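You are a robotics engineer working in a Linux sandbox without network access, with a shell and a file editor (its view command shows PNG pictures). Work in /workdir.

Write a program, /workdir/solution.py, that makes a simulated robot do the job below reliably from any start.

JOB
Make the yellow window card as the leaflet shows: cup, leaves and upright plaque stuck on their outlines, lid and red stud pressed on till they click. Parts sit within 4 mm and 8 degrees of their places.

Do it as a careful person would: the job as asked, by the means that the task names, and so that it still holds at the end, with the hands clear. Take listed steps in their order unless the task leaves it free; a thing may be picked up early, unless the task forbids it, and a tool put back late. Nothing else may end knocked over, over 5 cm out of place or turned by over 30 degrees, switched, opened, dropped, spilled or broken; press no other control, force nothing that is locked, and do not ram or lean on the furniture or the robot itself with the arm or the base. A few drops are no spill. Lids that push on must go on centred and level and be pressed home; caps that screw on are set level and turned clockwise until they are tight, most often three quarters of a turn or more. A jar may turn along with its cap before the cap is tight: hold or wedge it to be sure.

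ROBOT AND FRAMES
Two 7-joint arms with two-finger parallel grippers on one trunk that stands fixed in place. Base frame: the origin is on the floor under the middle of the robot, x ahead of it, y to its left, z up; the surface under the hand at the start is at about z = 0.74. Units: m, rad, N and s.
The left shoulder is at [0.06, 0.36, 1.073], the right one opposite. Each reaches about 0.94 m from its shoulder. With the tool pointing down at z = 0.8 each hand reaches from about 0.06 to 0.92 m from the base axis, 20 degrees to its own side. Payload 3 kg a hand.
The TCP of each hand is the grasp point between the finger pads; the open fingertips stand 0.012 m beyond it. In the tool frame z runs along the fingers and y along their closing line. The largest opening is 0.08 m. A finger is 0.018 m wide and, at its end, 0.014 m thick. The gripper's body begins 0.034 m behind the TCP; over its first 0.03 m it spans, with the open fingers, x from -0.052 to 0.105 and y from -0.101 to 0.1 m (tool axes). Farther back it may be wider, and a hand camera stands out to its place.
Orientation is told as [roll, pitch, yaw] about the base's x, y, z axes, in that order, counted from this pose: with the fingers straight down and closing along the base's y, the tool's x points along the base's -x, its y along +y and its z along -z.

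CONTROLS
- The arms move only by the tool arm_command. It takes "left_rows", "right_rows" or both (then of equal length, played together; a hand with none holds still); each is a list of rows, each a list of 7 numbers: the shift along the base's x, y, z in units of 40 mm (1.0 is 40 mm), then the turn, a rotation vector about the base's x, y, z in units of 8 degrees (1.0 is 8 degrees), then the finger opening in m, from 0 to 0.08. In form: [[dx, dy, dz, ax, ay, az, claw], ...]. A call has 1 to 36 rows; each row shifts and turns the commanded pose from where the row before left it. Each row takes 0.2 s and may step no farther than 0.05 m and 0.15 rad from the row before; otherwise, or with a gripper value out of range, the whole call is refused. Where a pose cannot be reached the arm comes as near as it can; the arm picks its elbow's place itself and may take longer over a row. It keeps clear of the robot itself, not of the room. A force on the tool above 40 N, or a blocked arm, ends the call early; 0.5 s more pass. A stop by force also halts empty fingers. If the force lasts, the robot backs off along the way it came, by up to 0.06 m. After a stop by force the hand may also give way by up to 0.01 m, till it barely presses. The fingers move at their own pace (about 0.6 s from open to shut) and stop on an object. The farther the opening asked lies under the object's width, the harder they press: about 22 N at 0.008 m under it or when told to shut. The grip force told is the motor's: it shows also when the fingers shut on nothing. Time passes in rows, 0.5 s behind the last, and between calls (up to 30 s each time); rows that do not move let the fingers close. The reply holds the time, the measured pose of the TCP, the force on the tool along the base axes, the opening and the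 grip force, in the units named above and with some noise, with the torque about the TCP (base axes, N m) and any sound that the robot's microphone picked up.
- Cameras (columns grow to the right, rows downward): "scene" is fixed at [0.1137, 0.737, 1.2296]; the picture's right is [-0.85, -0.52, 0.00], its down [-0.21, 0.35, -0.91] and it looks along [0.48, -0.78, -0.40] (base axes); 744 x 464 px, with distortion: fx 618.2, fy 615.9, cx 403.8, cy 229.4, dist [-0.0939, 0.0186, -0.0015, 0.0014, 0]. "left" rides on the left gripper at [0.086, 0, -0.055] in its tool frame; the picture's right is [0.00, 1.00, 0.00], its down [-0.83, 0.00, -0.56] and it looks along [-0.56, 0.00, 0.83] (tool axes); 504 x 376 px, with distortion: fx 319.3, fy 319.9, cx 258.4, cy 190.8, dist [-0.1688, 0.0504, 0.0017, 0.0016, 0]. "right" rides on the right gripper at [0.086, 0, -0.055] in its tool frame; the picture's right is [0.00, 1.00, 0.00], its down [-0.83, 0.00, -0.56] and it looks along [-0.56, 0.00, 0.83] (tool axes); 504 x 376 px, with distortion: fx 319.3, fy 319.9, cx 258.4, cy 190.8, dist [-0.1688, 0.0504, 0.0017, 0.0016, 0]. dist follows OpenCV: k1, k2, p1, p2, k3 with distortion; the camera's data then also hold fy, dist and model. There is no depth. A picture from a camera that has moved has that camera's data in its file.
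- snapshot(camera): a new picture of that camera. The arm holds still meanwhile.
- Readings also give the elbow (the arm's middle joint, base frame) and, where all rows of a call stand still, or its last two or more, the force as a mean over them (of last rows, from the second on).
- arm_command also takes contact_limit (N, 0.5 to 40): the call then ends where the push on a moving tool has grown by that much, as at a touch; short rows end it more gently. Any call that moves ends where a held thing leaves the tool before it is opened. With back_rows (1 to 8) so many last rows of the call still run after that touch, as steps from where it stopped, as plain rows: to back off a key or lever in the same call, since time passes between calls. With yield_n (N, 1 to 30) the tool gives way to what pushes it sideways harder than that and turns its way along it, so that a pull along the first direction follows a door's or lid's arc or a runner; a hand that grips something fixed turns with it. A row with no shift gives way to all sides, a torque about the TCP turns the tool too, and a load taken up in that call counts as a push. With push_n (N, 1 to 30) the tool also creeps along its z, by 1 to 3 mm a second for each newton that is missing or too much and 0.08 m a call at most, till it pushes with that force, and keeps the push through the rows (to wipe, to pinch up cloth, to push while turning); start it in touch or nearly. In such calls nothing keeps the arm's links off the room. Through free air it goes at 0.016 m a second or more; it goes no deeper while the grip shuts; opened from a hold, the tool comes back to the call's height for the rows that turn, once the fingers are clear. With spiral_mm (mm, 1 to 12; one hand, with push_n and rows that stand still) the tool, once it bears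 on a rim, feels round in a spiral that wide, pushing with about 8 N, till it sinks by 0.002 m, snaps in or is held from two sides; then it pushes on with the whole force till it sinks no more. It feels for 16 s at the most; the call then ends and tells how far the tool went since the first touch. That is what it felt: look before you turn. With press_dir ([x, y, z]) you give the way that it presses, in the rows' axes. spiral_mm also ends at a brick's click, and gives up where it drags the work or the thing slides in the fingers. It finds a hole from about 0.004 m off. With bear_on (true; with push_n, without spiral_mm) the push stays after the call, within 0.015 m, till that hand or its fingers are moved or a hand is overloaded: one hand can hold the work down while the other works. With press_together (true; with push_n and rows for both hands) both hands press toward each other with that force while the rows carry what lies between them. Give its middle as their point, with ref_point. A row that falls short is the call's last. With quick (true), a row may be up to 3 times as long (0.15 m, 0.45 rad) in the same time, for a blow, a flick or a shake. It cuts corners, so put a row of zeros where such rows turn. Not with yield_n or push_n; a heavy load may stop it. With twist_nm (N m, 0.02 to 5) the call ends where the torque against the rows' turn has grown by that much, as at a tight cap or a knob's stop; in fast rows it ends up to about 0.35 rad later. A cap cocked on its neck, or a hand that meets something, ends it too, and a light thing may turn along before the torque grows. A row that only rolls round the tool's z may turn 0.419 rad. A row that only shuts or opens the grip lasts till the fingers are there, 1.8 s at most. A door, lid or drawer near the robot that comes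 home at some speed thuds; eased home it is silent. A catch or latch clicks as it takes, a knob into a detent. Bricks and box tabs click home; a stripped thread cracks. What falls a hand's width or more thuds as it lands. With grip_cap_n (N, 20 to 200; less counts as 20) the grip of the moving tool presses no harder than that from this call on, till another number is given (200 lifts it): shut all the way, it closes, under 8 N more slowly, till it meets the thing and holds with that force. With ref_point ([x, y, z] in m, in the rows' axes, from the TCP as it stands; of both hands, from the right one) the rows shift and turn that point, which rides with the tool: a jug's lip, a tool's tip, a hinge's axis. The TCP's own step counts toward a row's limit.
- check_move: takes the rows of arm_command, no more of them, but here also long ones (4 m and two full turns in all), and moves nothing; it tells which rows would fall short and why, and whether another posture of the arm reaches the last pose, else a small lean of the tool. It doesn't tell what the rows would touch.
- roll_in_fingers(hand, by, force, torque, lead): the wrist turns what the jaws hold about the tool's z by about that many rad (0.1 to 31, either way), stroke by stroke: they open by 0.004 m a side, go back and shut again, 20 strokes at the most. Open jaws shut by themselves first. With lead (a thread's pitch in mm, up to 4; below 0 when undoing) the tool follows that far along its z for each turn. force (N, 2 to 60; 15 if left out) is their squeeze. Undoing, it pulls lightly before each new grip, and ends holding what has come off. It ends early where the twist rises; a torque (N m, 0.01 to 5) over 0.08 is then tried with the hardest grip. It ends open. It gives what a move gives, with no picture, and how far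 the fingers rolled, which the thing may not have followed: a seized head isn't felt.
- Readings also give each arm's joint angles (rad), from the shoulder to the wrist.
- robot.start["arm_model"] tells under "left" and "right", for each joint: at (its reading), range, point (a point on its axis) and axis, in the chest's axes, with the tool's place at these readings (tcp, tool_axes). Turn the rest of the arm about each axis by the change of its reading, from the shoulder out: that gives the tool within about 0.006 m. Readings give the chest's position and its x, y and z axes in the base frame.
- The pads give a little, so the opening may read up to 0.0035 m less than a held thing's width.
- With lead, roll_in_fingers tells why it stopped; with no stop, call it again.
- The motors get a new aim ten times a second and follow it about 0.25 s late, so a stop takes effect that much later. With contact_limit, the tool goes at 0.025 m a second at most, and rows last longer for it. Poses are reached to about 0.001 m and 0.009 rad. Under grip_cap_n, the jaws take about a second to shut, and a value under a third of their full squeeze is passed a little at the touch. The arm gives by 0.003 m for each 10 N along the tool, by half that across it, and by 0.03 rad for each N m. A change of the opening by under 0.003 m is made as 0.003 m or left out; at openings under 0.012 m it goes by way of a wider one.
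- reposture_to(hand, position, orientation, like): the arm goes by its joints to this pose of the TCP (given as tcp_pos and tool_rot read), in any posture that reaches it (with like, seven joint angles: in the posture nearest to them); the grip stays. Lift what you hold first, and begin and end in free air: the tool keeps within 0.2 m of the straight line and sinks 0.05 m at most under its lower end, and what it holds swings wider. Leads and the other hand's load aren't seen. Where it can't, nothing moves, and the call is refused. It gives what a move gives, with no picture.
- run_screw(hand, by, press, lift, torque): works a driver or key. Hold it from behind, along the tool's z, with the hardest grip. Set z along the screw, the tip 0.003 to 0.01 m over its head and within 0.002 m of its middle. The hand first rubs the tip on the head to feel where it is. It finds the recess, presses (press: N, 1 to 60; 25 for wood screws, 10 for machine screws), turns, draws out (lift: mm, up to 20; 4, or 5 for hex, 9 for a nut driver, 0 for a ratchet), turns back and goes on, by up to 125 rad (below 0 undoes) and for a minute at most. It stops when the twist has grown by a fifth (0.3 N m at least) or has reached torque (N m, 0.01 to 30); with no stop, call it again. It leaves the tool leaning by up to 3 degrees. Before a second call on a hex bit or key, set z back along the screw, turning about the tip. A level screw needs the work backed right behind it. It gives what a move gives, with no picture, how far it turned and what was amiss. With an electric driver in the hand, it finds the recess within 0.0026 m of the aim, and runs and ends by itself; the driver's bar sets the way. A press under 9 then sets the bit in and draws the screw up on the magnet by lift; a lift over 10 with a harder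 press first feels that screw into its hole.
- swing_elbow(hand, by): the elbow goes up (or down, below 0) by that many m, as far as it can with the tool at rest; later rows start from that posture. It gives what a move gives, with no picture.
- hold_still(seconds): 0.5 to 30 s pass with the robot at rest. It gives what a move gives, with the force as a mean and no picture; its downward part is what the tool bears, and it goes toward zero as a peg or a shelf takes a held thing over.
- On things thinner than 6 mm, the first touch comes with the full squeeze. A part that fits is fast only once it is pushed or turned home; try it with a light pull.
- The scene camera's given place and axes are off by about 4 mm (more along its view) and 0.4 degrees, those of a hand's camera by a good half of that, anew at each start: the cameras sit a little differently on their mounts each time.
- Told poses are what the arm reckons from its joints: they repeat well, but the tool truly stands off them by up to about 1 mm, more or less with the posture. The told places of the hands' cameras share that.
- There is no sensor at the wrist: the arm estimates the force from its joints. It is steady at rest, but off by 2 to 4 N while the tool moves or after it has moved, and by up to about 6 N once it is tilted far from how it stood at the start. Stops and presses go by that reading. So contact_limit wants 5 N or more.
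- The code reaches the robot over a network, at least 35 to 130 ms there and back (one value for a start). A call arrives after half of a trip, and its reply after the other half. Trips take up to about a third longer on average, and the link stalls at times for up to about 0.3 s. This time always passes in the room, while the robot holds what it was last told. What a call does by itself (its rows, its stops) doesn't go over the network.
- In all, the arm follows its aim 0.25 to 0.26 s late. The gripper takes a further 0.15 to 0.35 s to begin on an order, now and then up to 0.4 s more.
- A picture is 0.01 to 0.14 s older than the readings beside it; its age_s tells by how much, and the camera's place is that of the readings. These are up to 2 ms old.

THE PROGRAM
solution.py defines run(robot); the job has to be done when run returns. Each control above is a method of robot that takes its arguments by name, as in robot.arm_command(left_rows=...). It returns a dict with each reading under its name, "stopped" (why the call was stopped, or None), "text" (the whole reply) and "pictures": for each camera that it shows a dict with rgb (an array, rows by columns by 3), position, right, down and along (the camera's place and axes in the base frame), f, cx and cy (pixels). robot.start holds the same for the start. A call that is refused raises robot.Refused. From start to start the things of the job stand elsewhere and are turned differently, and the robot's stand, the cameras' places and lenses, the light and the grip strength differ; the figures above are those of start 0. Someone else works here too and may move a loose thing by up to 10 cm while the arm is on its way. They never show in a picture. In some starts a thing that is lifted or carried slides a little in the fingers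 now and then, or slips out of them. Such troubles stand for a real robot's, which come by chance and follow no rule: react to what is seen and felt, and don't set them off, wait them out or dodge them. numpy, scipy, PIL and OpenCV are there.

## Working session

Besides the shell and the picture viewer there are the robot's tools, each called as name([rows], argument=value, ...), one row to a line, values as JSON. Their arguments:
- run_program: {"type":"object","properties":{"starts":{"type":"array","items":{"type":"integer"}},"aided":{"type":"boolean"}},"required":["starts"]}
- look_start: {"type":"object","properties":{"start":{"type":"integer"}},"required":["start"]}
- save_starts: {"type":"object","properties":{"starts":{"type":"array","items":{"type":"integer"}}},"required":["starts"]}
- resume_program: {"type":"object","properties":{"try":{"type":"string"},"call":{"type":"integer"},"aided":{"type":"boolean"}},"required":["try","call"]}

Start 0 reads:
t: 0.0
left_tcp_pos: [0.6073, 0.2008, 1.0528]
left_tool_rot: [-0.002, -0.002, 0.002]
left_wrist_force: [0.0, 0.0, 0.0]
left_wrist_torque: [0.0, 0.0, 0.0]
left_width: 0.0799
left_gripper_force: 0.1
left_joint angles: [0.195, 0.084, 0.091, 2.014, -0.007, 1.044, 0.29]
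left_elbow: [0.164, 0.3318, 1.3811]
right_tcp_pos: [0.5332, -0.2712, 1.0346]
right_tool_rot: [0.0, 0.0, 0.0]
right_wrist_force: [0.0, 0.0, 0.0]
right_wrist_torque: [0.0, 0.0, 0.0]
right_width: 0.0799
right_gripper_force: 0.0
right_joint angles: [0.099, -0.154, 0.084, 2.346, 0.016, 0.951, 0.173]
right_elbow: [0.0921, -0.3498, 1.398]
chest position: [-0.0001, -0.0002, 1.0729]
chest axes: [[1.0, 0.0004, 0.0], [-0.0004, 1.0, 0.0], [0.0, 0.0, 1.0]]
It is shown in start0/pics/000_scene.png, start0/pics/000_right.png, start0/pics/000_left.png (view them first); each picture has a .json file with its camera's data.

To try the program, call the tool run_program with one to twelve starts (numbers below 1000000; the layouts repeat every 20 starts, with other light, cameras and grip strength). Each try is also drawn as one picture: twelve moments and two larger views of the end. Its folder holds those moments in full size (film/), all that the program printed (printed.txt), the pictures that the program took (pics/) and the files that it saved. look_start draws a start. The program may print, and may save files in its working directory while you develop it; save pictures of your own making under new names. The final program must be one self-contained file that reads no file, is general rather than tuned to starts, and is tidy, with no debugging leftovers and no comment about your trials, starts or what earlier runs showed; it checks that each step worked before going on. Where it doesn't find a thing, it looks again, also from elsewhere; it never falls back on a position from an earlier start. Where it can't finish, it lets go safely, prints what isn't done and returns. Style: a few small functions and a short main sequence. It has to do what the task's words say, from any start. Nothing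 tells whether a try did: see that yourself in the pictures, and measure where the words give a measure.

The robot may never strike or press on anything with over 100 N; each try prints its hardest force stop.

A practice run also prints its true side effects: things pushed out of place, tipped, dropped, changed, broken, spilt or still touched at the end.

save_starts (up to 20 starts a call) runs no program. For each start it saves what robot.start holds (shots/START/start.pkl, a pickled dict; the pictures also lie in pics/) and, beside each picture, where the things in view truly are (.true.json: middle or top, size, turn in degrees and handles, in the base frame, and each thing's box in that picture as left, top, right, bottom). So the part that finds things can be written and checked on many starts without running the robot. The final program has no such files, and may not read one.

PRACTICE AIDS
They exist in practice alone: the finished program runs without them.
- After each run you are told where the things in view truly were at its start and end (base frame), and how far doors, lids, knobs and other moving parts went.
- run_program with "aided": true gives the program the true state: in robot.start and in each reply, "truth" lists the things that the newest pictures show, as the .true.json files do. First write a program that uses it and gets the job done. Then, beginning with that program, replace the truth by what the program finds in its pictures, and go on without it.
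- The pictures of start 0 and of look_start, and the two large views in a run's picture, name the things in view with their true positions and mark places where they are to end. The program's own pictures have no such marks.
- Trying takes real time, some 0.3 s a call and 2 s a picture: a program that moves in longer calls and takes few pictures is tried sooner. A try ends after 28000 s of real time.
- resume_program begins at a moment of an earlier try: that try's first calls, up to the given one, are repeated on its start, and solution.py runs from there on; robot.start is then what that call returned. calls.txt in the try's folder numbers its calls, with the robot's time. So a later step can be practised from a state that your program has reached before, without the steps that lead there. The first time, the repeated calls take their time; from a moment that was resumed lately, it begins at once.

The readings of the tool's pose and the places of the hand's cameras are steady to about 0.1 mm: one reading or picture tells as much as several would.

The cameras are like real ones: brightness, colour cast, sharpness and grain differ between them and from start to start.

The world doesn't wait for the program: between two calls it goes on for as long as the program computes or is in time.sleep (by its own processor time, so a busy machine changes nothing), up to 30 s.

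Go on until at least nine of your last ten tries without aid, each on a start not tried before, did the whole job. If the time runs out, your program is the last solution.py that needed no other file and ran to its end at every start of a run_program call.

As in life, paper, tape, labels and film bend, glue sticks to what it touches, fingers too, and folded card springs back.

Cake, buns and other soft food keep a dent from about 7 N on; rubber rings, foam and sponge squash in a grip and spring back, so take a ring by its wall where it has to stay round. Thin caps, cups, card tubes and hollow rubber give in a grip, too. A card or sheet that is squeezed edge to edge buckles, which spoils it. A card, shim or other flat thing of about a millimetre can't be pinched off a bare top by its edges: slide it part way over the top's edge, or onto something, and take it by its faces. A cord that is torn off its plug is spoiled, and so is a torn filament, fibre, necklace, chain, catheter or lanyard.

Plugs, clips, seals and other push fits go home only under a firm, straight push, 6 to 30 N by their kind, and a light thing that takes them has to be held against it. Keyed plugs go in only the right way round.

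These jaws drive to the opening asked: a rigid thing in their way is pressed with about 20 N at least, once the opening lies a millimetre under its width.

```bash
cd /workdir; ls -laR . | head -50; cat start0/pics/*.json
```

```text
.:
total 16
drwxr-xr-x  4 agent agent 4096 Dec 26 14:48 .
drwxr-xr-x 22 root  root  4096 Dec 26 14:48 ..
drwxr-xr-x  2 agent agent 4096 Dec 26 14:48 pics
drwxr-xr-x  3 agent agent 4096 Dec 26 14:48 start0

./pics:
total 8
drwxr-xr-x 2 agent agent 4096 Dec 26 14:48 .
drwxr-xr-x 4 agent agent 4096 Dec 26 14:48 ..

./start0:
total 12
drwxr-xr-x 3 agent agent 4096 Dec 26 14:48 .
drwxr-xr-x 4 agent agent 4096 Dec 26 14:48 ..
drwxr-xr-x 2 agent agent 4096 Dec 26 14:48 pics

./start0/pics:
total 1108
drwxr-xr-x 2 agent agent   4096 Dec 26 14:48 .
drwxr-xr-x 3 agent agent   4096 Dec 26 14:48 ..
-rw-r--r-- 1 agent agent    270 Jan  1  1970 000_left.json
-rw-r--r-- 1 agent agent 277626 Jan  1  1970 000_left.png
-rw-r--r-- 1 agent agent    274 Jan  1  1970 000_right.json
-rw-r--r-- 1 agent agent 296453 Jan  1  1970 000_right.png
-rw-r--r-- 1 agent agent    276 Jan  1  1970 000_scene.json
-rw-r--r-- 1 agent agent 534947 Jan  1  1970 000_scene.png
{"position": [0.5214, 0.2009, 1.1074], "right": [-0.0029, 1.0, -0.002], "down": [0.8263, 0.0035, 0.5632], "along": [0.5632, 0.0, -0.8263], "f": 319.3, "cx": 258.4, "cy": 190.8, "fy": 319.9, "dist": [-0.1688, 0.0504, 0.0017, 0.0016, 0], "model": "radial", "age_s": 0.087}{"position": [0.4473, -0.2721, 1.0887], "right": [-0.0009, 1.0, 0.0004], "down": [0.8273, 0.0005, 0.5619], "along": [0.5619, 0.0008, -0.8273], "f": 319.3, "cx": 258.4, "cy": 190.8, "fy": 319.9, "dist": [-0.1688, 0.0504, 0.0017, 0.0016, 0], "model": "radial", "age_s": 0.117}{"position": [0.1137, 0.737, 1.2296], "right": [-0.8539, -0.5205, 0.0], "down":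 [-0.2104, 0.3451, -0.9147], "along": [0.4761, -0.781, -0.4042], "f": 618.2, "cx": 403.8, "cy": 229.4, "fy": 615.9, "dist": [-0.0939, 0.0186, -0.0015, 0.0014, 0], "model": "radial", "age_s": 0.113}
```

View /workdir/start0/pics/000_scene.png

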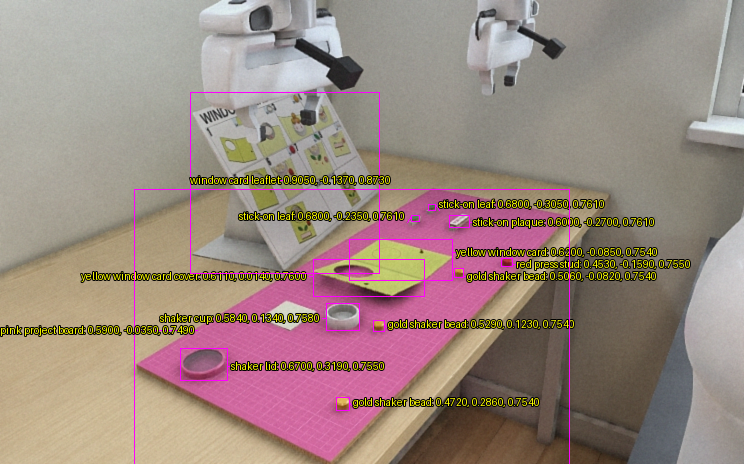

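View /workdir/start0/pics/000_right.png

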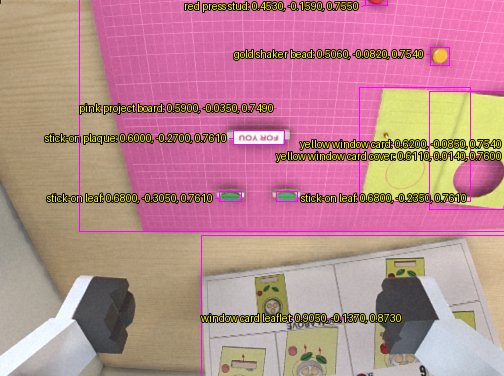

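View /workdir/start0/pics/000_left.png

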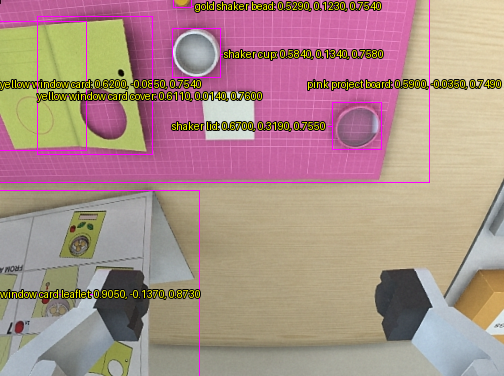

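save_starts(starts=[0,1,2,3,4,5,6,7,8,9,10,11,12,13,14,15,16,17,18,19])

```text
shots/0: start.pkl, pics/000_scene.true.json, pics/000_right.true.json, pics/000_left.true.json
shots/1: start.pkl, pics/000_scene.true.json, pics/000_right.true.json, pics/000_left.true.json
shots/2: start.pkl, pics/000_scene.true.json, pics/000_right.true.json, pics/000_left.true.json
shots/3: start.pkl, pics/000_scene.true.json, pics/000_right.true.json, pics/000_left.true.json
shots/4: start.pkl, pics/000_scene.true.json, pics/000_right.true.json, pics/000_left.true.json
shots/5: start.pkl, pics/000_scene.true.json, pics/000_right.true.json, pics/000_left.true.json
shots/6: start.pkl, pics/000_scene.true.json, pics/000_right.true.json, pics/000_left.true.json
shots/7: start.pkl, pics/000_scene.true.json, pics/000_right.true.json, pics/000_left.true.json
shots/8: start.pkl, pics/000_scene.true.json, pics/000_right.true.json, pics/000_left.true.json
shots/9: start.pkl, pics/000_scene.true.json, pics/000_right.true.json, pics/000_left.true.json
shots/10: start.pkl, pics/000_scene.true.json, pics/000_right.true.json, pics/000_left.true.json
shots/11: start.pkl, pics/000_scene.true.json, pics/000_right.true.json, pics/000_left.true.json
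shots/12: start.pkl, pics/000_scene.true.json, pics/000_right.true.json, pics/000_left.true.json
shots/13: start.pkl, pics/000_scene.true.json, pics/000_right.true.json, pics/000_left.true.json
shots/14: start.pkl, pics/000_scene.true.json, pics/000_right.true.json, pics/000_left.true.json
shots/15: start.pkl, pics/000_scene.true.json, pics/000_right.true.json, pics/000_left.true.json
shots/16: start.pkl, pics/000_scene.true.json, pics/000_right.true.json, pics/000_left.true.json
shots/17: start.pkl, pics/000_scene.true.json, pics/000_right.true.json, pics/000_left.true.json
shots/18: start.pkl, pics/000_scene.true.json, pics/000_right.true.json, pics/000_left.true.json
shots/19: start.pkl, pics/000_scene.true.json, pics/000_right.true.json, pics/000_left.true.json
```

look_start(start=1)

```text
t: 0.0
left_tcp_pos: [0.5391, 0.1598, 1.0314]
left_tool_rot: [0.0, 0.0, 0.0]
left_wrist_force: [0.0, 0.0, 0.0]
left_wrist_torque: [0.0, 0.0, 0.0]
left_width: 0.08
left_gripper_force: 0.0
left_joint angles: [0.305, -0.04, 0.091, 2.224, 0.003, 0.956, 0.394]
left_elbow: [0.124, 0.332, 1.3921]
right_tcp_pos: [0.5538, -0.4129, 1.086]
right_tool_rot: [0.0, 0.0, 0.0]
right_wrist_force: [0.0, 0.0, 0.0]
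right_wrist_torque: [0.0, 0.0, 0.0]
right_width: 0.08
right_gripper_force: 0.0
right_joint angles: [-0.115, -0.162, 0.009, 2.217, 0.002, 1.089, -0.108]
right_elbow: [0.09, -0.363, 1.3982]
chest position: [-0.0, 0.0001, 1.0729]
chest axes: [[1.0, 0.0004, 0.0], [-0.0004, 1.0, 0.0], [0.0, 0.0, 1.0]]
pictures: runs/002_start1/pics/000_scene.png, runs/002_start1/pics/000_right.png, runs/002_start1/pics/000_left.png
```

```bash
cd /workdir; ls shots/0 shots/0/pics; python3 -c "
import json
for c in ['scene','left','right']:
    print(c); 
    d=json.load(open(f'shots/0/pics/000_{c}.true.json'))
    for t in (d if isinstance(d,list) else d.items()): print('  ',t)
"; python3 -c "
import pickle
d=pickle.load(open('shots/0/start.pkl','rb'))
for k,v in d.items():
    if k=='pictures':
        for c,p in v.items(): print(c,{a:(b if a!='rgb' else b.shape) for a,b in p.items()})
    else: print(k,repr(v))
"; nproc; python3 -V; python3 -c "import cv2,scipy,numpy;print(cv2.__version__,scipy.__version__,numpy.__version__)"
```

```text
shots/0:
pics
start.pkl

shots/0/pics:
000_left.json
000_left.png
000_left.true.json
000_right.json
000_right.png
000_right.true.json
000_scene.json
000_scene.png
000_scene.true.json
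scene
   ('time_s', 0.0)
   ('things', [{'name': 'yellow window card', 'centre': [0.62, -0.085, 0.754], 'size': [0.1, 0.15, 0.008], 'yaw': -90.0, 'tilt': 0, 'foot_top_z': [0.75, 0.758], 'box': [349, 239, 452, 280]}, {'name': 'shaker cup', 'centre': [0.584, 0.134, 0.758], 'size': [0.048, 0.048, 0.016], 'yaw': -61.0, 'tilt': 0, 'foot_top_z': [0.75, 0.766], 'box': [326, 303, 359, 330]}, {'name': 'gold shaker bead', 'centre': [0.506, -0.082, 0.754], 'size': [0.016, 0.016, 0.009], 'yaw': -30.0, 'tilt': 0, 'foot_top_z': [0.75, 0.759], 'box': [454, 268, 463, 277]}, {'name': 'gold shaker bead', 'centre': [0.529, 0.123, 0.754], 'size': [0.016, 0.016, 0.009], 'yaw': -92.0, 'tilt': 0, 'foot_top_z': [0.75, 0.759], 'box': [373, 320, 384, 331]}, {'name': 'gold shaker bead', 'centre': [0.472, 0.286, 0.754], 'size': [0.016, 0.016, 0.009], 'yaw': 14.0, 'tilt': 0, 'foot_top_z': [0.75, 0.759], 'box': [336, 397, 349, 410]}, {'name': 'stick-on leaf', 'centre': [0.68, -0.235, 0.761], 'size': [0.027, 0.013, 0.005], 'yaw': -90.0, 'tilt': 0, 'foot_top_z': [0.758, 0.763], 'box': [411, 215, 419, 221]}, {'name': 'stick-on leaf', 'centre': [0.68, -0.305, 0.761], 'size': [0.027, 0.013, 0.005], 'yaw': -90.0, 'tilt': 0, 'foot_top_z': [0.758, 0.763], 'box': [428, 204, 435, 210]}, {'name': 'stick-on plaque', 'centre': [0.6, -0.27, 0.761], 'size': [0.056, 0.016, 0.005], 'yaw': -90.0, 'tilt': 0, 'foot_top_z': [0.758, 0.763], 'box': [449, 215, 469, 227]}, {'name': 'shaker lid', 'centre': [0.67, 0.319, 0.755], 'size': [0.056, 0.056, 0.01], 'yaw': 59.0, 'tilt': 0, 'foot_top_z': [0.75, 0.759], 'box': [180, 348, 227, 380]}, {'name': 'red press stud', 'centre': [0.453, -0.159, 0.755], 'size': [0.017, 0.017, 0.01], 'yaw': 50.0, 'tilt': 0, 'foot_top_z': [0.75, 0.76], 'box': [501, 258, 512, 266]}, {'name': 'yellow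 window card cover', 'centre': [0.611, 0.014, 0.76], 'handles': [[0.62, 0.056, 0.768]], 'moves': 'turns', 'axis': [1.0, 0.0, 0.0], 'pivot': [0.62, -0.035, 0.751], 'now': 11.0, 'shut_open': [180.0, 0.0], 'box': [313, 259, 424, 296]}, {'name': 'pink project board', 'centre': [0.59, -0.035, 0.749], 'size': [0.8, 0.32, 0.018], 'yaw': -90.0, 'tilt': 0, 'foot_top_z': [0.74, 0.758], 'box': [134, 189, 569, 466]}, {'name': 'window card leaflet', 'centre': [0.905, -0.137, 0.873], 'size': [0.42, 0.193, 0.265], 'yaw': -79.0, 'tilt': 0, 'foot_top_z': [0.74, 1.005], 'box': [190, 92, 379, 273]}])
left
   ('time_s', 0.0)
   ('things', [{'name': 'yellow window card', 'centre': [0.62, -0.085, 0.754], 'size': [0.1, 0.15, 0.008], 'yaw': -90.0, 'tilt': 0, 'foot_top_z': [0.75, 0.758], 'box': [-8, 21, 86, 150]}, {'name': 'shaker cup', 'centre': [0.584, 0.134, 0.758], 'size': [0.048, 0.048, 0.016], 'yaw': -61.0, 'tilt': 0, 'foot_top_z': [0.75, 0.766], 'box': [172, 28, 220, 77]}, {'name': 'gold shaker bead', 'centre': [0.506, -0.082, 0.754], 'size': [0.016, 0.016, 0.009], 'yaw': -30.0, 'tilt': 0, 'foot_top_z': [0.75, 0.759]}, {'name': 'gold shaker bead', 'centre': [0.529, 0.123, 0.754], 'size': [0.016, 0.016, 0.009], 'yaw': -92.0, 'tilt': 0, 'foot_top_z': [0.75, 0.759], 'box': [173, -10, 191, 7]}, {'name': 'gold shaker bead', 'centre': [0.472, 0.286, 0.754], 'size': [0.016, 0.016, 0.009], 'yaw': 14.0, 'tilt': 0, 'foot_top_z': [0.75, 0.759]}, {'name': 'stick-on leaf', 'centre': [0.68, -0.235, 0.761], 'size': [0.027, 0.013, 0.005], 'yaw': -90.0, 'tilt': 0, 'foot_top_z': [0.758, 0.763]}, {'name': 'stick-on leaf', 'centre': [0.68, -0.305, 0.761], 'size': [0.027, 0.013, 0.005], 'yaw': -90.0, 'tilt': 0, 'foot_top_z': [0.758, 0.763]}, {'name': 'stick-on plaque', 'centre': [0.6, -0.27, 0.761], 'size': [0.056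, 0.016, 0.005], 'yaw': -90.0, 'tilt': 0, 'foot_top_z': [0.758, 0.763]}, {'name': 'shaker lid', 'centre': [0.67, 0.319, 0.755], 'size': [0.056, 0.056, 0.01], 'yaw': 59.0, 'tilt': 0, 'foot_top_z': [0.75, 0.759], 'box': [332, 102, 381, 149]}, {'name': 'red press stud', 'centre': [0.453, -0.159, 0.755], 'size': [0.017, 0.017, 0.01], 'yaw': 50.0, 'tilt': 0, 'foot_top_z': [0.75, 0.76]}, {'name': 'yellow window card cover', 'centre': [0.611, 0.014, 0.76], 'handles': [[0.62, 0.056, 0.768]], 'moves': 'turns', 'axis': [1.0, 0.0, 0.0], 'pivot': [0.62, -0.035, 0.751], 'now': 11.0, 'shut_open': [180.0, 0.0], 'box': [37, 16, 152, 154]}, {'name': 'pink project board', 'centre': [0.59, -0.035, 0.749], 'size': [0.8, 0.32, 0.018], 'yaw': -90.0, 'tilt': 0, 'foot_top_z': [0.74, 0.758], 'box': [-9, -11, 429, 182]}, {'name': 'window card leaflet', 'centre': [0.905, -0.137, 0.873], 'size': [0.42, 0.193, 0.265], 'yaw': -79.0, 'tilt': 0, 'foot_top_z': [0.74, 1.005], 'box': [-9, 190, 199, 400]}])
right
   ('time_s', 0.0)
   ('things', [{'name': 'yellow window card', 'centre': [0.62, -0.085, 0.754], 'size': [0.1, 0.15, 0.008], 'yaw': -90.0, 'tilt': 0, 'foot_top_z': [0.75, 0.758], 'box': [359, 87, 470, 201]}, {'name': 'shaker cup', 'centre': [0.584, 0.134, 0.758], 'size': [0.048, 0.048, 0.016], 'yaw': -61.0, 'tilt': 0, 'foot_top_z': [0.75, 0.766]}, {'name': 'gold shaker bead', 'centre': [0.506, -0.082, 0.754], 'size': [0.016, 0.016, 0.009], 'yaw': -30.0, 'tilt': 0, 'foot_top_z': [0.75, 0.759], 'box': [430, 47, 449, 65]}, {'name': 'gold shaker bead', 'centre': [0.529, 0.123, 0.754], 'size': [0.016, 0.016, 0.009], 'yaw': -92.0, 'tilt': 0, 'foot_top_z': [0.75, 0.759]}, {'name': 'gold shaker bead', 'centre': [0.472, 0.286, 0.754], 'size': [0.016, 0.016, 0.009], 'yaw': 14.0, 'tilt': 0, 'foot_top_z': [0.75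, 0.759]}, {'name': 'stick-on leaf', 'centre': [0.68, -0.235, 0.761], 'size': [0.027, 0.013, 0.005], 'yaw': -90.0, 'tilt': 0, 'foot_top_z': [0.758, 0.763], 'box': [276, 191, 297, 201]}, {'name': 'stick-on leaf', 'centre': [0.68, -0.305, 0.761], 'size': [0.027, 0.013, 0.005], 'yaw': -90.0, 'tilt': 0, 'foot_top_z': [0.758, 0.763], 'box': [219, 191, 241, 201]}, {'name': 'stick-on plaque', 'centre': [0.6, -0.27, 0.761], 'size': [0.056, 0.016, 0.005], 'yaw': -90.0, 'tilt': 0, 'foot_top_z': [0.758, 0.763], 'box': [233, 130, 284, 144]}, {'name': 'shaker lid', 'centre': [0.67, 0.319, 0.755], 'size': [0.056, 0.056, 0.01], 'yaw': 59.0, 'tilt': 0, 'foot_top_z': [0.75, 0.759]}, {'name': 'red press stud', 'centre': [0.453, -0.159, 0.755], 'size': [0.017, 0.017, 0.01], 'yaw': 50.0, 'tilt': 0, 'foot_top_z': [0.75, 0.76], 'box': [365, -15, 387, 5]}, {'name': 'yellow window card cover', 'centre': [0.611, 0.014, 0.76], 'handles': [[0.62, 0.056, 0.768]], 'moves': 'turns', 'axis': [1.0, 0.0, 0.0], 'pivot': [0.62, -0.035, 0.751], 'now': 11.0, 'shut_open': [180.0, 0.0], 'box': [429, 91, 528, 209]}, {'name': 'pink project board', 'centre': [0.59, -0.035, 0.749], 'size': [0.8, 0.32, 0.018], 'yaw': -90.0, 'tilt': 0, 'foot_top_z': [0.74, 0.758], 'box': [79, -9, 528, 231]}, {'name': 'window card leaflet', 'centre': [0.905, -0.137, 0.873], 'size': [0.42, 0.193, 0.265], 'yaw': -79.0, 'tilt': 0, 'foot_top_z': [0.74, 1.005], 'box': [201, 235, 508, 400]}])
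stopped None
text 't: 0.0\nleft_tcp_pos: [0.6073, 0.2008, 1.0528]\nleft_tool_rot: [-0.002, -0.002, 0.002]\nleft_wrist_force: [0.0, 0.0, 0.0]\nleft_wrist_torque: [0.0, 0.0, 0.0]\nleft_width: 0.0799\nleft_gripper_force: 0.1\nleft_joint angles: [0.195, 0.084, 0.091, 2.014, -0.007, 1.044, 0.29]\nleft_elbow: [0.164, 0.3318, 1.3811]\nright_tcp_pos: [0.5332, -0.2712, 1.0346]\nright_tool_rot: [0.0, 0.0, 0.0]\nright_wrist_force: [0.0, 0.0, 0.0]\nright_wrist_torque: [0.0, 0.0, 0.0]\nright_width: 0.0799\nright_gripper_force: 0.0\nright_joint angles: [0.099, -0.154, 0.084, 2.346, 0.016, 0.951, 0.173]\nright_elbow: [0.0921, -0.3498, 1.398]\nchest position: [-0.0001, -0.0002, 1.0729]\nchest axes: [[1.0, 0.0004, 0.0], [-0.0004, 1.0, 0.0], [0.0, 0.0, 1.0]]'
t 0.0
left_tcp_pos [0.6073, 0.2008, 1.0528]
left_tool_rot [-0.002, -0.002, 0.002]
left_wrist_force [0.0, 0.0, 0.0]
left_wrist_torque [0.0, 0.0, 0.0]
left_width 0.0799
left_gripper_force 0.1
left_joint angles [0.195, 0.084, 0.091, 2.014, -0.007, 1.044, 0.29]
left_elbow [0.164, 0.3318, 1.3811]
right_tcp_pos [0.5332, -0.2712, 1.0346]
right_tool_rot [0.0, 0.0, 0.0]
right_wrist_force [0.0, 0.0, 0.0]
right_wrist_torque [0.0, 0.0, 0.0]
right_width 0.0799
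right_gripper_force 0.0
right_joint angles [0.099, -0.154, 0.084, 2.346, 0.016, 0.951, 0.173]
right_elbow [0.0921, -0.3498, 1.398]
chest position [-0.0001, -0.0002, 1.0729]
chest axes [[1.0, 0.0004, 0.0], [-0.0004, 1.0, 0.0], [0.0, 0.0, 1.0]]
scene {'position': array([0.1137, 0.737 , 1.2296]), 'right': array([-0.8539, -0.5205,  0.    ]), 'down': array([-0.2104,  0.3451, -0.9147]), 'along': array([ 0.4761, -0.781 , -0.4042]), 'f': 618.2, 'cx': 403.8, 'cy': 229.4, 'fy': 615.9, 'dist': array([-0.0939,  0.0186, -0.0015,  0.0014,  0.    ]), 'model': 'radial', 'age_s': 0.113, 'rgb': (464, 744, 3)}
right {'position': array([ 0.4473, -0.2721,  1.0887]), 'right': array([-9.e-04,  1.e+00,  4.e-04]), 'down': array([8.273e-01, 5.000e-04, 5.619e-01]), 'along': array([ 5.619e-01,  8.000e-04, -8.273e-01]), 'f': 319.3, 'cx': 258.4, 'cy': 190.8, 'fy': 319.9, 'dist': array([-0.1688,  0.0504,  0.0017,  0.0016,  0.    ]), 'model': 'radial', 'age_s': 0.117, 'rgb': (376, 504, 3)}
left {'position': array([0.5214, 0.2009, 1.1074]), 'right': array([-0.0029,  1.    , -0.002 ]), 'down': array([0.8263, 0.0035, 0.5632]), 'along': array([ 0.5632,  0.    , -0.8263]), 'f': 319.3, 'cx': 258.4, 'cy': 190.8, 'fy': 319.9, 'dist': array([-0.1688,  0.0504,  0.0017,  0.0016,  0.    ]), 'model': 'radial', 'age_s': 0.087, 'rgb': (376, 504, 3)}
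arm_model {'left': {'at': [0.19478, 0.08308, 0.09023, 2.01411, -0.00681, 1.04283, 0.29007], 'range': [[-2.86234, 2.86234], [-1.72788, 1.72788], [-2.86234, 2.86234], [0.10472, 3.03687], [-2.86234, 2.86234], [-0.57596, 3.12414], [-3.64774, 2.07694]], 'point': [[0.06, 0.36, 0.0], [0.06, 0.36, 0.0], [0.0857, 0.3549, 0.3149], [0.1646, 0.3318, 0.3081], [0.5228, 0.2261, 0.1866], [0.5228, 0.2261, 0.1866], [0.6074, 0.2008, 0.0798]], 'axis': [[0.0, 0.0, -1.0], [0.1935, 0.9811, 0.0], [-0.0814, 0.0161, -0.9966], [0.2808, 0.9598, -0.0075], [-0.8289, 0.2464, 0.5021], [0.2841, 0.9588, -0.0015], [-0.0013, 0.002, 1.0]], 'slides': [False, False, False, False, False, False, False], 'tcp': [0.6075, 0.2006, -0.0202], 'tool_axes': [[-1.0, -0.002, -0.0013], [-0.002, 1.0, -0.002], [0.0013, -0.002, -1.0]]}, 'right': {'at': [0.09913, -0.15429, 0.08395, 2.3452, 0.01623, 0.95068, 0.17261], 'range': [[-2.86234, 2.86234], [-1.72788, 1.72788], [-2.86234, 2.86234], [0.10472, 3.03687], [-2.86234, 2.86234], [-0.57596, 3.12414], [-3.64774, 2.07694]], 'point': [[0.06, -0.36, 0.0], [0.06, -0.36, 0.0], [0.0117, -0.3648, 0.3122], [0.0918, -0.3499, 0.3249], [0.4466, -0.2866, 0.1687], [0.4466, -0.2866, 0.1687], [0.5332, -0.2715, 0.0617]], 'axis': [[0.0, 0.0, 1.0], [-0.0989, 0.9951, 0.0], [-0.153, -0.0152, 0.9881], [-0.181, 0.9834, -0.0129], [0.8014, 0.1399, -0.5815], [-0.1717, 0.9852, 0.0003], [-0.0004, 0.0003, -1.0]], 'slides': [False, False, False, False, False, False, False], 'tcp': [0.5332, -0.2715, -0.0383], 'tool_axes': [[-1.0, 0.0, 0.0004], [0.0, 1.0, 0.0003], [-0.0004, 0.0003, -1.0]]}}
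2
Python 3.13.15
4.12.0 1.16.1 2.3.5
```

View /workdir/runs/002_start1/pics/000_scene.png

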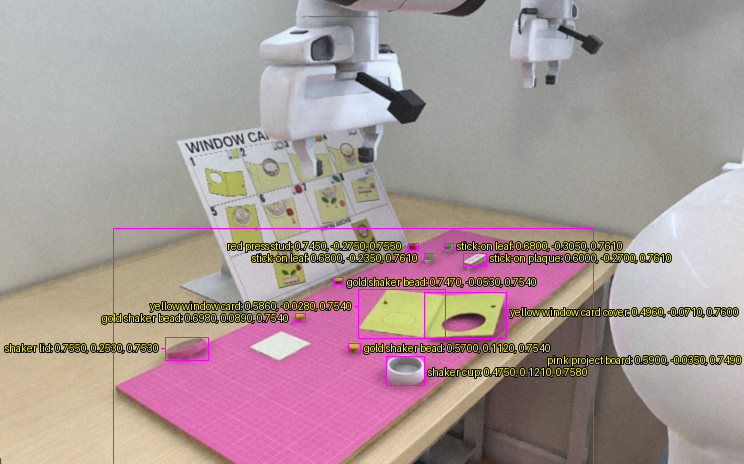

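```bash
cd /workdir; cat > /tmp/lay.py <<'E'
import json,pickle,numpy as np,cv2
for s in range(20):
    d=json.load(open(f'shots/{s}/pics/000_scene.true.json'))['things']
    st=pickle.load(open(f'shots/{s}/start.pkl','rb'))
    print('== start',s,'L',st['left_tcp_pos'],'R',st['right_tcp_pos'],'scene',st['pictures']['scene']['position'])
    o=[]
    for t in d:
        n=t['name'].replace('yellow window ','').replace('gold shaker ','').replace('stick-on ','').replace('shaker ','')
        if 'pivot' in t: o.append(f"{n} piv{t['pivot']} ax{t['axis']} now{t['now']}")
        else: o.append(f"{n}{t['centre']} y{t['yaw']:.0f}"+(f" T{t['tilt']}" if t['tilt'] else ''))
    print('  '+'; '.join(o))
ims=[cv2.imread(f'shots/{s}/pics/000_scene.png') for s in range(20)]
for k in range(2):
    m=np.vstack([np.hstack([cv2.resize(ims[k*10+r*3+c],(620,386)) if r*3+c<10 else np.zeros((386,620,3),np.uint8) for c in range(3)]) for r in range(4)])
    cv2.imwrite(f'/tmp/m{k}.png',m)
E
python3 /tmp/lay.py
```

```text
== start 0 L [0.6073, 0.2008, 1.0528] R [0.5332, -0.2712, 1.0346] scene [0.1137 0.737  1.2296]
  card[0.62, -0.085, 0.754] y-90; cup[0.584, 0.134, 0.758] y-61; bead[0.506, -0.082, 0.754] y-30; bead[0.529, 0.123, 0.754] y-92; bead[0.472, 0.286, 0.754] y14; leaf[0.68, -0.235, 0.761] y-90; leaf[0.68, -0.305, 0.761] y-90; plaque[0.6, -0.27, 0.761] y-90; lid[0.67, 0.319, 0.755] y59; red press stud[0.453, -0.159, 0.755] y50; card cover piv[0.62, -0.035, 0.751] ax[1.0, 0.0, 0.0] now11.0; pink project board[0.59, -0.035, 0.749] y-90; window card leaflet[0.905, -0.137, 0.873] y-79
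== start 1 L [0.5391, 0.1598, 1.0314] R [0.5538, -0.4129, 1.086] scene [0.0735 0.6747 1.1723]
  card[0.586, -0.028, 0.754] y21; cup[0.475, 0.121, 0.758] y178; bead[0.57, 0.112, 0.754] y-95; bead[0.747, -0.053, 0.754] y136; bead[0.698, 0.089, 0.754] y-53; leaf[0.68, -0.235, 0.761] y-90; leaf[0.68, -0.305, 0.761] y-90; plaque[0.6, -0.27, 0.761] y-90; lid[0.755, 0.253, 0.753] y-171 T18; red press stud[0.745, -0.275, 0.755] y-51; pink project board[0.59, -0.035, 0.749] y-90; card cover piv[0.539, -0.046, 0.751] ax[-0.35, 0.94, 0.0] now11.0
== start 2 L [0.5461, 0.2447, 1.0346] R [0.5018, -0.2079, 1.0517] scene [0.2974 0.8161 1.0697]
  card[0.683, 0.053, 0.754] y125; cup[0.696, 0.394, 0.758] y-10; bead[0.862, 0.366, 0.754] y59; bead[0.767, 0.312, 0.754] y-109; bead[0.755, 0.19, 0.754] y-44; leaf[0.83, -0.135, 0.761] y-90; leaf[0.83, -0.205, 0.761] y-90; plaque[0.75, -0.17, 0.761] y-90; lid[0.593, 0.242, 0.755] y-97; red press stud[0.675, -0.213, 0.755] y-146; pink project board[0.74, 0.065, 0.749] y-90; card cover piv[0.712, 0.012, 0.751] ax[-0.82, -0.57, 0.0] now11.0
== start 3 L [0.4866, 0.2236, 1.0824] R [0.6389, -0.243, 0.9927] scene [0.7042 1.0037 1.1459]
  card[0.59, 0.058, 0.754] y-8; cup[0.537, 0.296, 0.758] y-99; bead[0.518, 0.381, 0.754] y140; bead[0.561, 0.421, 0.754] y-76; bead[0.763, 0.331, 0.744] y-125; leaf[0.68, -0.135, 0.761] y-90; leaf[0.68, -0.205, 0.761] y-90; plaque[0.6, -0.17, 0.761] y-90; lid[0.7, 0.364, 0.755] y28; red press stud[0.722, -0.001, 0.755] y100; card cover piv[0.541, 0.065, 0.751] ax[0.14, 0.99, 0.0] now11.0; pink project board[0.59, 0.065, 0.749] y-90; window card leaflet[0.928, -0.016, 0.873] y-108
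== start 4 L [0.4798, 0.0712, 1.0413] R [0.4041, -0.3216, 1.0208] scene [0.0754 0.6762 1.2543]
  card[0.627, -0.004, 0.754] y-179; cup[0.796, 0.257, 0.758] y-56; bead[0.504, 0.15, 0.754] y-20; bead[0.531, -0.086, 0.754] y-65; bead[0.524, 0.014, 0.754] y69; leaf[0.73, -0.235, 0.761] y-90; leaf[0.73, -0.305, 0.761] y-90; plaque[0.65, -0.27, 0.761] y-90; lid[0.724, 0.356, 0.755] y121; red press stud[0.707, -0.387, 0.755] y-74; pink project board[0.64, -0.035, 0.749] y-90; card cover piv[0.677, -0.003, 0.751] ax[0.02, -1.0, 0.0] now11.0
== start 5 L [0.4844, 0.2184, 1.0472] R [0.5152, -0.1947, 1.0822] scene [0.4139 0.9111 1.1834]
  card[0.713, 0.065, 0.754] y-107; cup[0.559, 0.142, 0.758] y95; bead[0.676, 0.322, 0.754] y-46; bead[0.604, 0.231, 0.754] y-7; bead[0.727, 0.431, 0.754] y29; leaf[0.78, -0.135, 0.761] y-90; leaf[0.78, -0.205, 0.761] y-90; plaque[0.7, -0.17, 0.761] y-90; lid[0.755, 0.281, 0.757] y-90; red press stud[0.785, -0.287, 0.755] y100; card cover piv[0.728, 0.113, 0.751] ax[0.96, -0.29, 0.0] now11.0; pink project board[0.69, 0.065, 0.749] y-90
== start 6 L [0.6023, 0.1555, 0.9839] R [0.4884, -0.3617, 1.0521] scene [0.382  0.6615 1.0573]
  card[0.72, -0.135, 0.754] y-90; cup[0.57, 0.109, 0.758] y20; bead[0.636, 0.131, 0.754] y-84; bead[0.588, -0.069, 0.754] y-112; bead[0.617, -0.102, 0.754] y75; leaf[0.78, -0.285, 0.761] y-90; leaf[0.78, -0.355, 0.761] y-90; plaque[0.7, -0.32, 0.761] y-90; lid[0.798, 0.078, 0.756] y171 T2; red press stud[0.749, -0.211, 0.755] y-138; card cover piv[0.72, -0.085, 0.751] ax[1.0, 0.0, 0.0] now11.0; pink project board[0.69, -0.085, 0.749] y-90
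== start 7 L [0.4347, 0.2743, 0.9983] R [0.4817, -0.1915, 1.0392] scene [0.1756 0.9084 1.1255]
  card[0.546, 0.185, 0.755] y-171 T1; cup[0.495, 0.318, 0.758] y45; bead[0.419, 0.092, 0.754] y-84; bead[0.539, 0.442, 0.754] y131; bead[0.671, 0.315, 0.754] y45; leaf[0.63, -0.135, 0.761] y-90; leaf[0.63, -0.205, 0.761] y-90; plaque[0.55, -0.17, 0.761] y-90; lid[0.64, 0.411, 0.755] y122; red press stud[0.713, -0.256, 0.745] y-75; card cover piv[0.595, 0.193, 0.753] ax[0.16, -0.99, -0.02] now11.0; pink project board[0.54, 0.065, 0.749] y-90
== start 8 L [0.5082, 0.1002, 1.0192] R [0.4872, -0.2687, 0.9931] scene [0.169  0.7257 1.2588]
  card[0.562, -0.042, 0.754] y167; cup[0.52, 0.113, 0.758] y-131; bead[0.536, 0.289, 0.754] y139; bead[0.646, 0.089, 0.754] y58; bead[0.736, 0.323, 0.754] y-89; leaf[0.68, -0.235, 0.761] y-90; leaf[0.68, -0.305, 0.761] y-90; plaque[0.6, -0.27, 0.761] y-90; lid[0.614, 0.336, 0.755] y-104; red press stud[0.566, -0.207, 0.755] y137; pink project board[0.59, -0.035, 0.749] y-90; card cover piv[0.611, -0.054, 0.751] ax[-0.23, -0.97, 0.0] now11.0; window card leaflet[0.888, 0.047, 0.873] y-97
== start 9 L [0.4985, 0.334, 1.0561] R [0.5393, -0.1499, 1.029] scene [-0.1439  0.944   1.3393]
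  card[0.659, 0.022, 0.754] y99; cup[0.688, 0.387, 0.758] y73; bead[0.682, 0.163, 0.754] y-54; bead[0.629, 0.391, 0.754] y101; bead[0.556, 0.388, 0.754] y138; leaf[0.68, -0.185, 0.761] y-90; leaf[0.68, -0.255, 0.761] y-90; plaque[0.6, -0.22, 0.761] y-90; lid[0.486, 0.168, 0.755] y123; red press stud[0.478, 0.072, 0.755] y-57; card cover piv[0.667, -0.028, 0.751] ax[-0.99, -0.15, 0.0] now11.0; pink project board[0.59, 0.015, 0.749] y-90
== start 10 L [0.5079, 0.145, 1.0132] R [0.5106, -0.2754, 1.056] scene [0.4722 0.8306 1.1499]
  card[0.698, -0.067, 0.754] y-116; cup[0.54, 0.175, 0.758] y-106; bead[0.6, 0.06, 0.754] y-36; bead[0.682, 0.265, 0.754] y-131; bead[0.737, 0.162, 0.754] y37; leaf[0.78, -0.185, 0.761] y-90; leaf[0.78, -0.255, 0.761] y-90; plaque[0.7, -0.22, 0.761] y-90; lid[0.821, 0.219, 0.755] y81; red press stud[0.843, -0.124, 0.755] y-78; pink project board[0.69, 0.015, 0.749] y-90; card cover piv[0.72, -0.023, 0.751] ax[0.9, -0.45, 0.0] now11.0
== start 11 L [0.657, 0.1831, 1.0358] R [0.632, -0.2941, 1.0128] scene [0.2554 0.7153 1.235 ]
  card[0.577, -0.083, 0.754] y-158; cup[0.692, 0.106, 0.758] y-54; bead[0.805, 0.28, 0.754] y-160; bead[0.584, 0.23, 0.754] y148; bead[0.538, 0.048, 0.754] y-154; leaf[0.78, -0.235, 0.761] y-90; leaf[0.78, -0.305, 0.761] y-90; plaque[0.7, -0.27, 0.761] y-90; lid[0.603, 0.317, 0.755] y23; red press stud[0.582, 0.065, 0.755] y153; card cover piv[0.623, -0.064, 0.751] ax[0.37, -0.93, 0.0] now11.0; pink project board[0.69, -0.035, 0.749] y-90; window card leaflet[1.014, 0.008, 0.873] y-79
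== start 12 L [0.5494, 0.1137, 1.0892] R [0.4849, -0.3305, 1.0016] scene [0.4437 0.7239 1.2845]
  card[0.67, -0.135, 0.754] y-90; cup[0.616, 0.076, 0.758] y-79; bead[0.684, 0.087, 0.756] y-132; bead[0.533, 0.176, 0.754] y-29; bead[0.768, -0.094, 0.754] y36; leaf[0.73, -0.285, 0.761] y-90; leaf[0.73, -0.355, 0.761] y-90; plaque[0.65, -0.32, 0.761] y-90; lid[0.771, 0.075, 0.755] y-43; red press stud[0.568, -0.082, 0.755] y-99; card cover piv[0.67, -0.085, 0.751] ax[1.0, 0.0, 0.0] now11.0; pink project board[0.64, -0.085, 0.749] y-90
== start 13 L [0.5155, 0.2995, 1.0763] R [0.6236, -0.1581, 1.0915] scene [0.372  0.8195 1.2781]
  card[0.668, 0.103, 0.754] y100; cup[0.649, 0.382, 0.758] y176; bead[0.535, 0.147, 0.754] y-14; bead[0.751, 0.232, 0.754] y-85; bead[0.508, 0.274, 0.754] y2; leaf[0.73, -0.185, 0.761] y-90; leaf[0.73, -0.255, 0.761] y-90; plaque[0.65, -0.22, 0.761] y-90; lid[0.548, 0.339, 0.755] y-167; red press stud[0.629, -0.098, 0.755] y-156; card cover piv[0.677, 0.054, 0.751] ax[-0.98, -0.18, 0.0] now11.0; pink project board[0.64, 0.015, 0.749] y-90
== start 14 L [0.5219, 0.213, 1.0636] R [0.5505, -0.2028, 1.0169] scene [0.0112 0.7669 1.083 ]
  card[0.663, -0.042, 0.754] y-21; cup[0.677, 0.384, 0.758] y174; bead[0.66, 0.256, 0.754] y8; bead[0.532, 0.364, 0.754] y-153; bead[0.515, 0.275, 0.754] y-112; leaf[0.68, -0.185, 0.761] y-90; leaf[0.68, -0.255, 0.761] y-90; plaque[0.6, -0.22, 0.761] y-90; lid[0.723, 0.278, 0.755] y-88; red press stud[0.709, -0.19, 0.755] y101; card cover piv[0.616, -0.024, 0.751] ax[0.36, 0.93, 0.0] now11.0; pink project board[0.59, 0.015, 0.749] y-90; window card leaflet[0.922, -0.097, 0.873] y-86
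== start 15 L [0.5249, 0.1846, 0.9931] R [0.641, -0.1955, 1.0253] scene [0.1547 0.6479 1.2228]
  card[0.713, 0.079, 0.754] y38; cup[0.756, 0.252, 0.76] y-105 T4; bead[0.845, 0.223, 0.754] y159; bead[0.726, 0.371, 0.754] y9; bead[0.871, 0.026, 0.744] y-65 T180; leaf[0.78, -0.185, 0.761] y-90; leaf[0.78, -0.255, 0.761] y-90; plaque[0.7, -0.22, 0.761] y-90; lid[0.585, 0.16, 0.755] y180; red press stud[0.603, -0.243, 0.755] y-40; card cover piv[0.674, 0.048, 0.751] ax[-0.62, 0.79, 0.0] now11.0; pink project board[0.69, 0.015, 0.749] y-90
== start 16 L [0.6432, 0.2488, 0.9982] R [0.6395, -0.1787, 1.0026] scene [0.3482 0.8739 1.1449]
  card[0.58, 0.003, 0.754] y120; cup[0.767, 0.386, 0.758] y-80; bead[0.763, 0.241, 0.754] y94; bead[0.706, 0.386, 0.754] y-45; bead[0.643, 0.14, 0.754] y-94; leaf[0.73, -0.185, 0.761] y-90; leaf[0.73, -0.255, 0.761] y-90; plaque[0.65, -0.22, 0.761] y-90; lid[0.665, 0.298, 0.755] y-174; red press stud[0.495, -0.247, 0.755] y-148; card cover piv[0.605, -0.041, 0.751] ax[-0.87, -0.5, 0.0] now11.0; pink project board[0.64, 0.015, 0.749] y-90; window card leaflet[0.92, -0.032, 0.873] y-89
== start 17 L [0.5775, 0.219, 1.0163] R [0.5076, -0.1903, 1.0454] scene [0.0878 0.8271 1.0539]
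  card[0.494, 0.051, 0.754] y114; cup[0.732, 0.421, 0.758] y-67; bead[0.589, 0.402, 0.754] y174; bead[0.549, 0.192, 0.754] y-114; bead[0.471, 0.205, 0.754] y-34; leaf[0.68, -0.135, 0.761] y-90; leaf[0.68, -0.205, 0.761] y-90; plaque[0.6, -0.17, 0.761] y-90; lid[0.699, 0.056, 0.755] y-111; red press stud[0.49, -0.22, 0.755] y93; pink project board[0.59, 0.065, 0.749] y-90; card cover piv[0.514, 0.005, 0.751] ax[-0.91, -0.41, 0.0] now11.0; window card leaflet[0.922, 0.053, 0.873] y-97
== start 18 L [0.558, 0.2548, 1.0271] R [0.5261, -0.2484, 1.0413] scene [0.2244 0.8228 1.2471]
  card[0.651, 0.028, 0.754] y178; cup[0.506, 0.077, 0.758] y-155; bead[0.517, 0.24, 0.754] y-57; bead[0.621, 0.456, 0.754] y-148; bead[0.516, -0.019, 0.754] y-51; leaf[0.73, -0.135, 0.761] y-90; leaf[0.73, -0.205, 0.761] y-90; plaque[0.65, -0.17, 0.761] y-90; lid[0.779, 0.237, 0.755] y-174; red press stud[0.592, -0.094, 0.755] y-26; pink project board[0.64, 0.065, 0.749] y-90; card cover piv[0.701, 0.026, 0.751] ax[-0.03, -1.0, 0.0] now11.0
== start 19 L [0.6006, 0.2085, 0.9867] R [0.5236, -0.1949, 1.0093] scene [0.2883 0.853  1.2503]
  card[0.709, 0.054, 0.754] y-72; cup[0.654, 0.369, 0.758] y76; bead[0.839, 0.092, 0.754] y-62; bead[0.552, 0.022, 0.754] y147; bead[0.534, 0.133, 0.754] y-95; leaf[0.78, -0.135, 0.761] y-90; leaf[0.78, -0.205, 0.761] y-90; plaque[0.7, -0.17, 0.761] y-90; lid[0.797, 0.42, 0.755] y36; red press stud[0.591, -0.19, 0.755] y-8; card cover piv[0.694, 0.101, 0.751] ax[0.95, 0.3, 0.0] now11.0; pink project board[0.69, 0.065, 0.749] y-90; window card leaflet[1.005, 0.09, 0.873] y-83
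```

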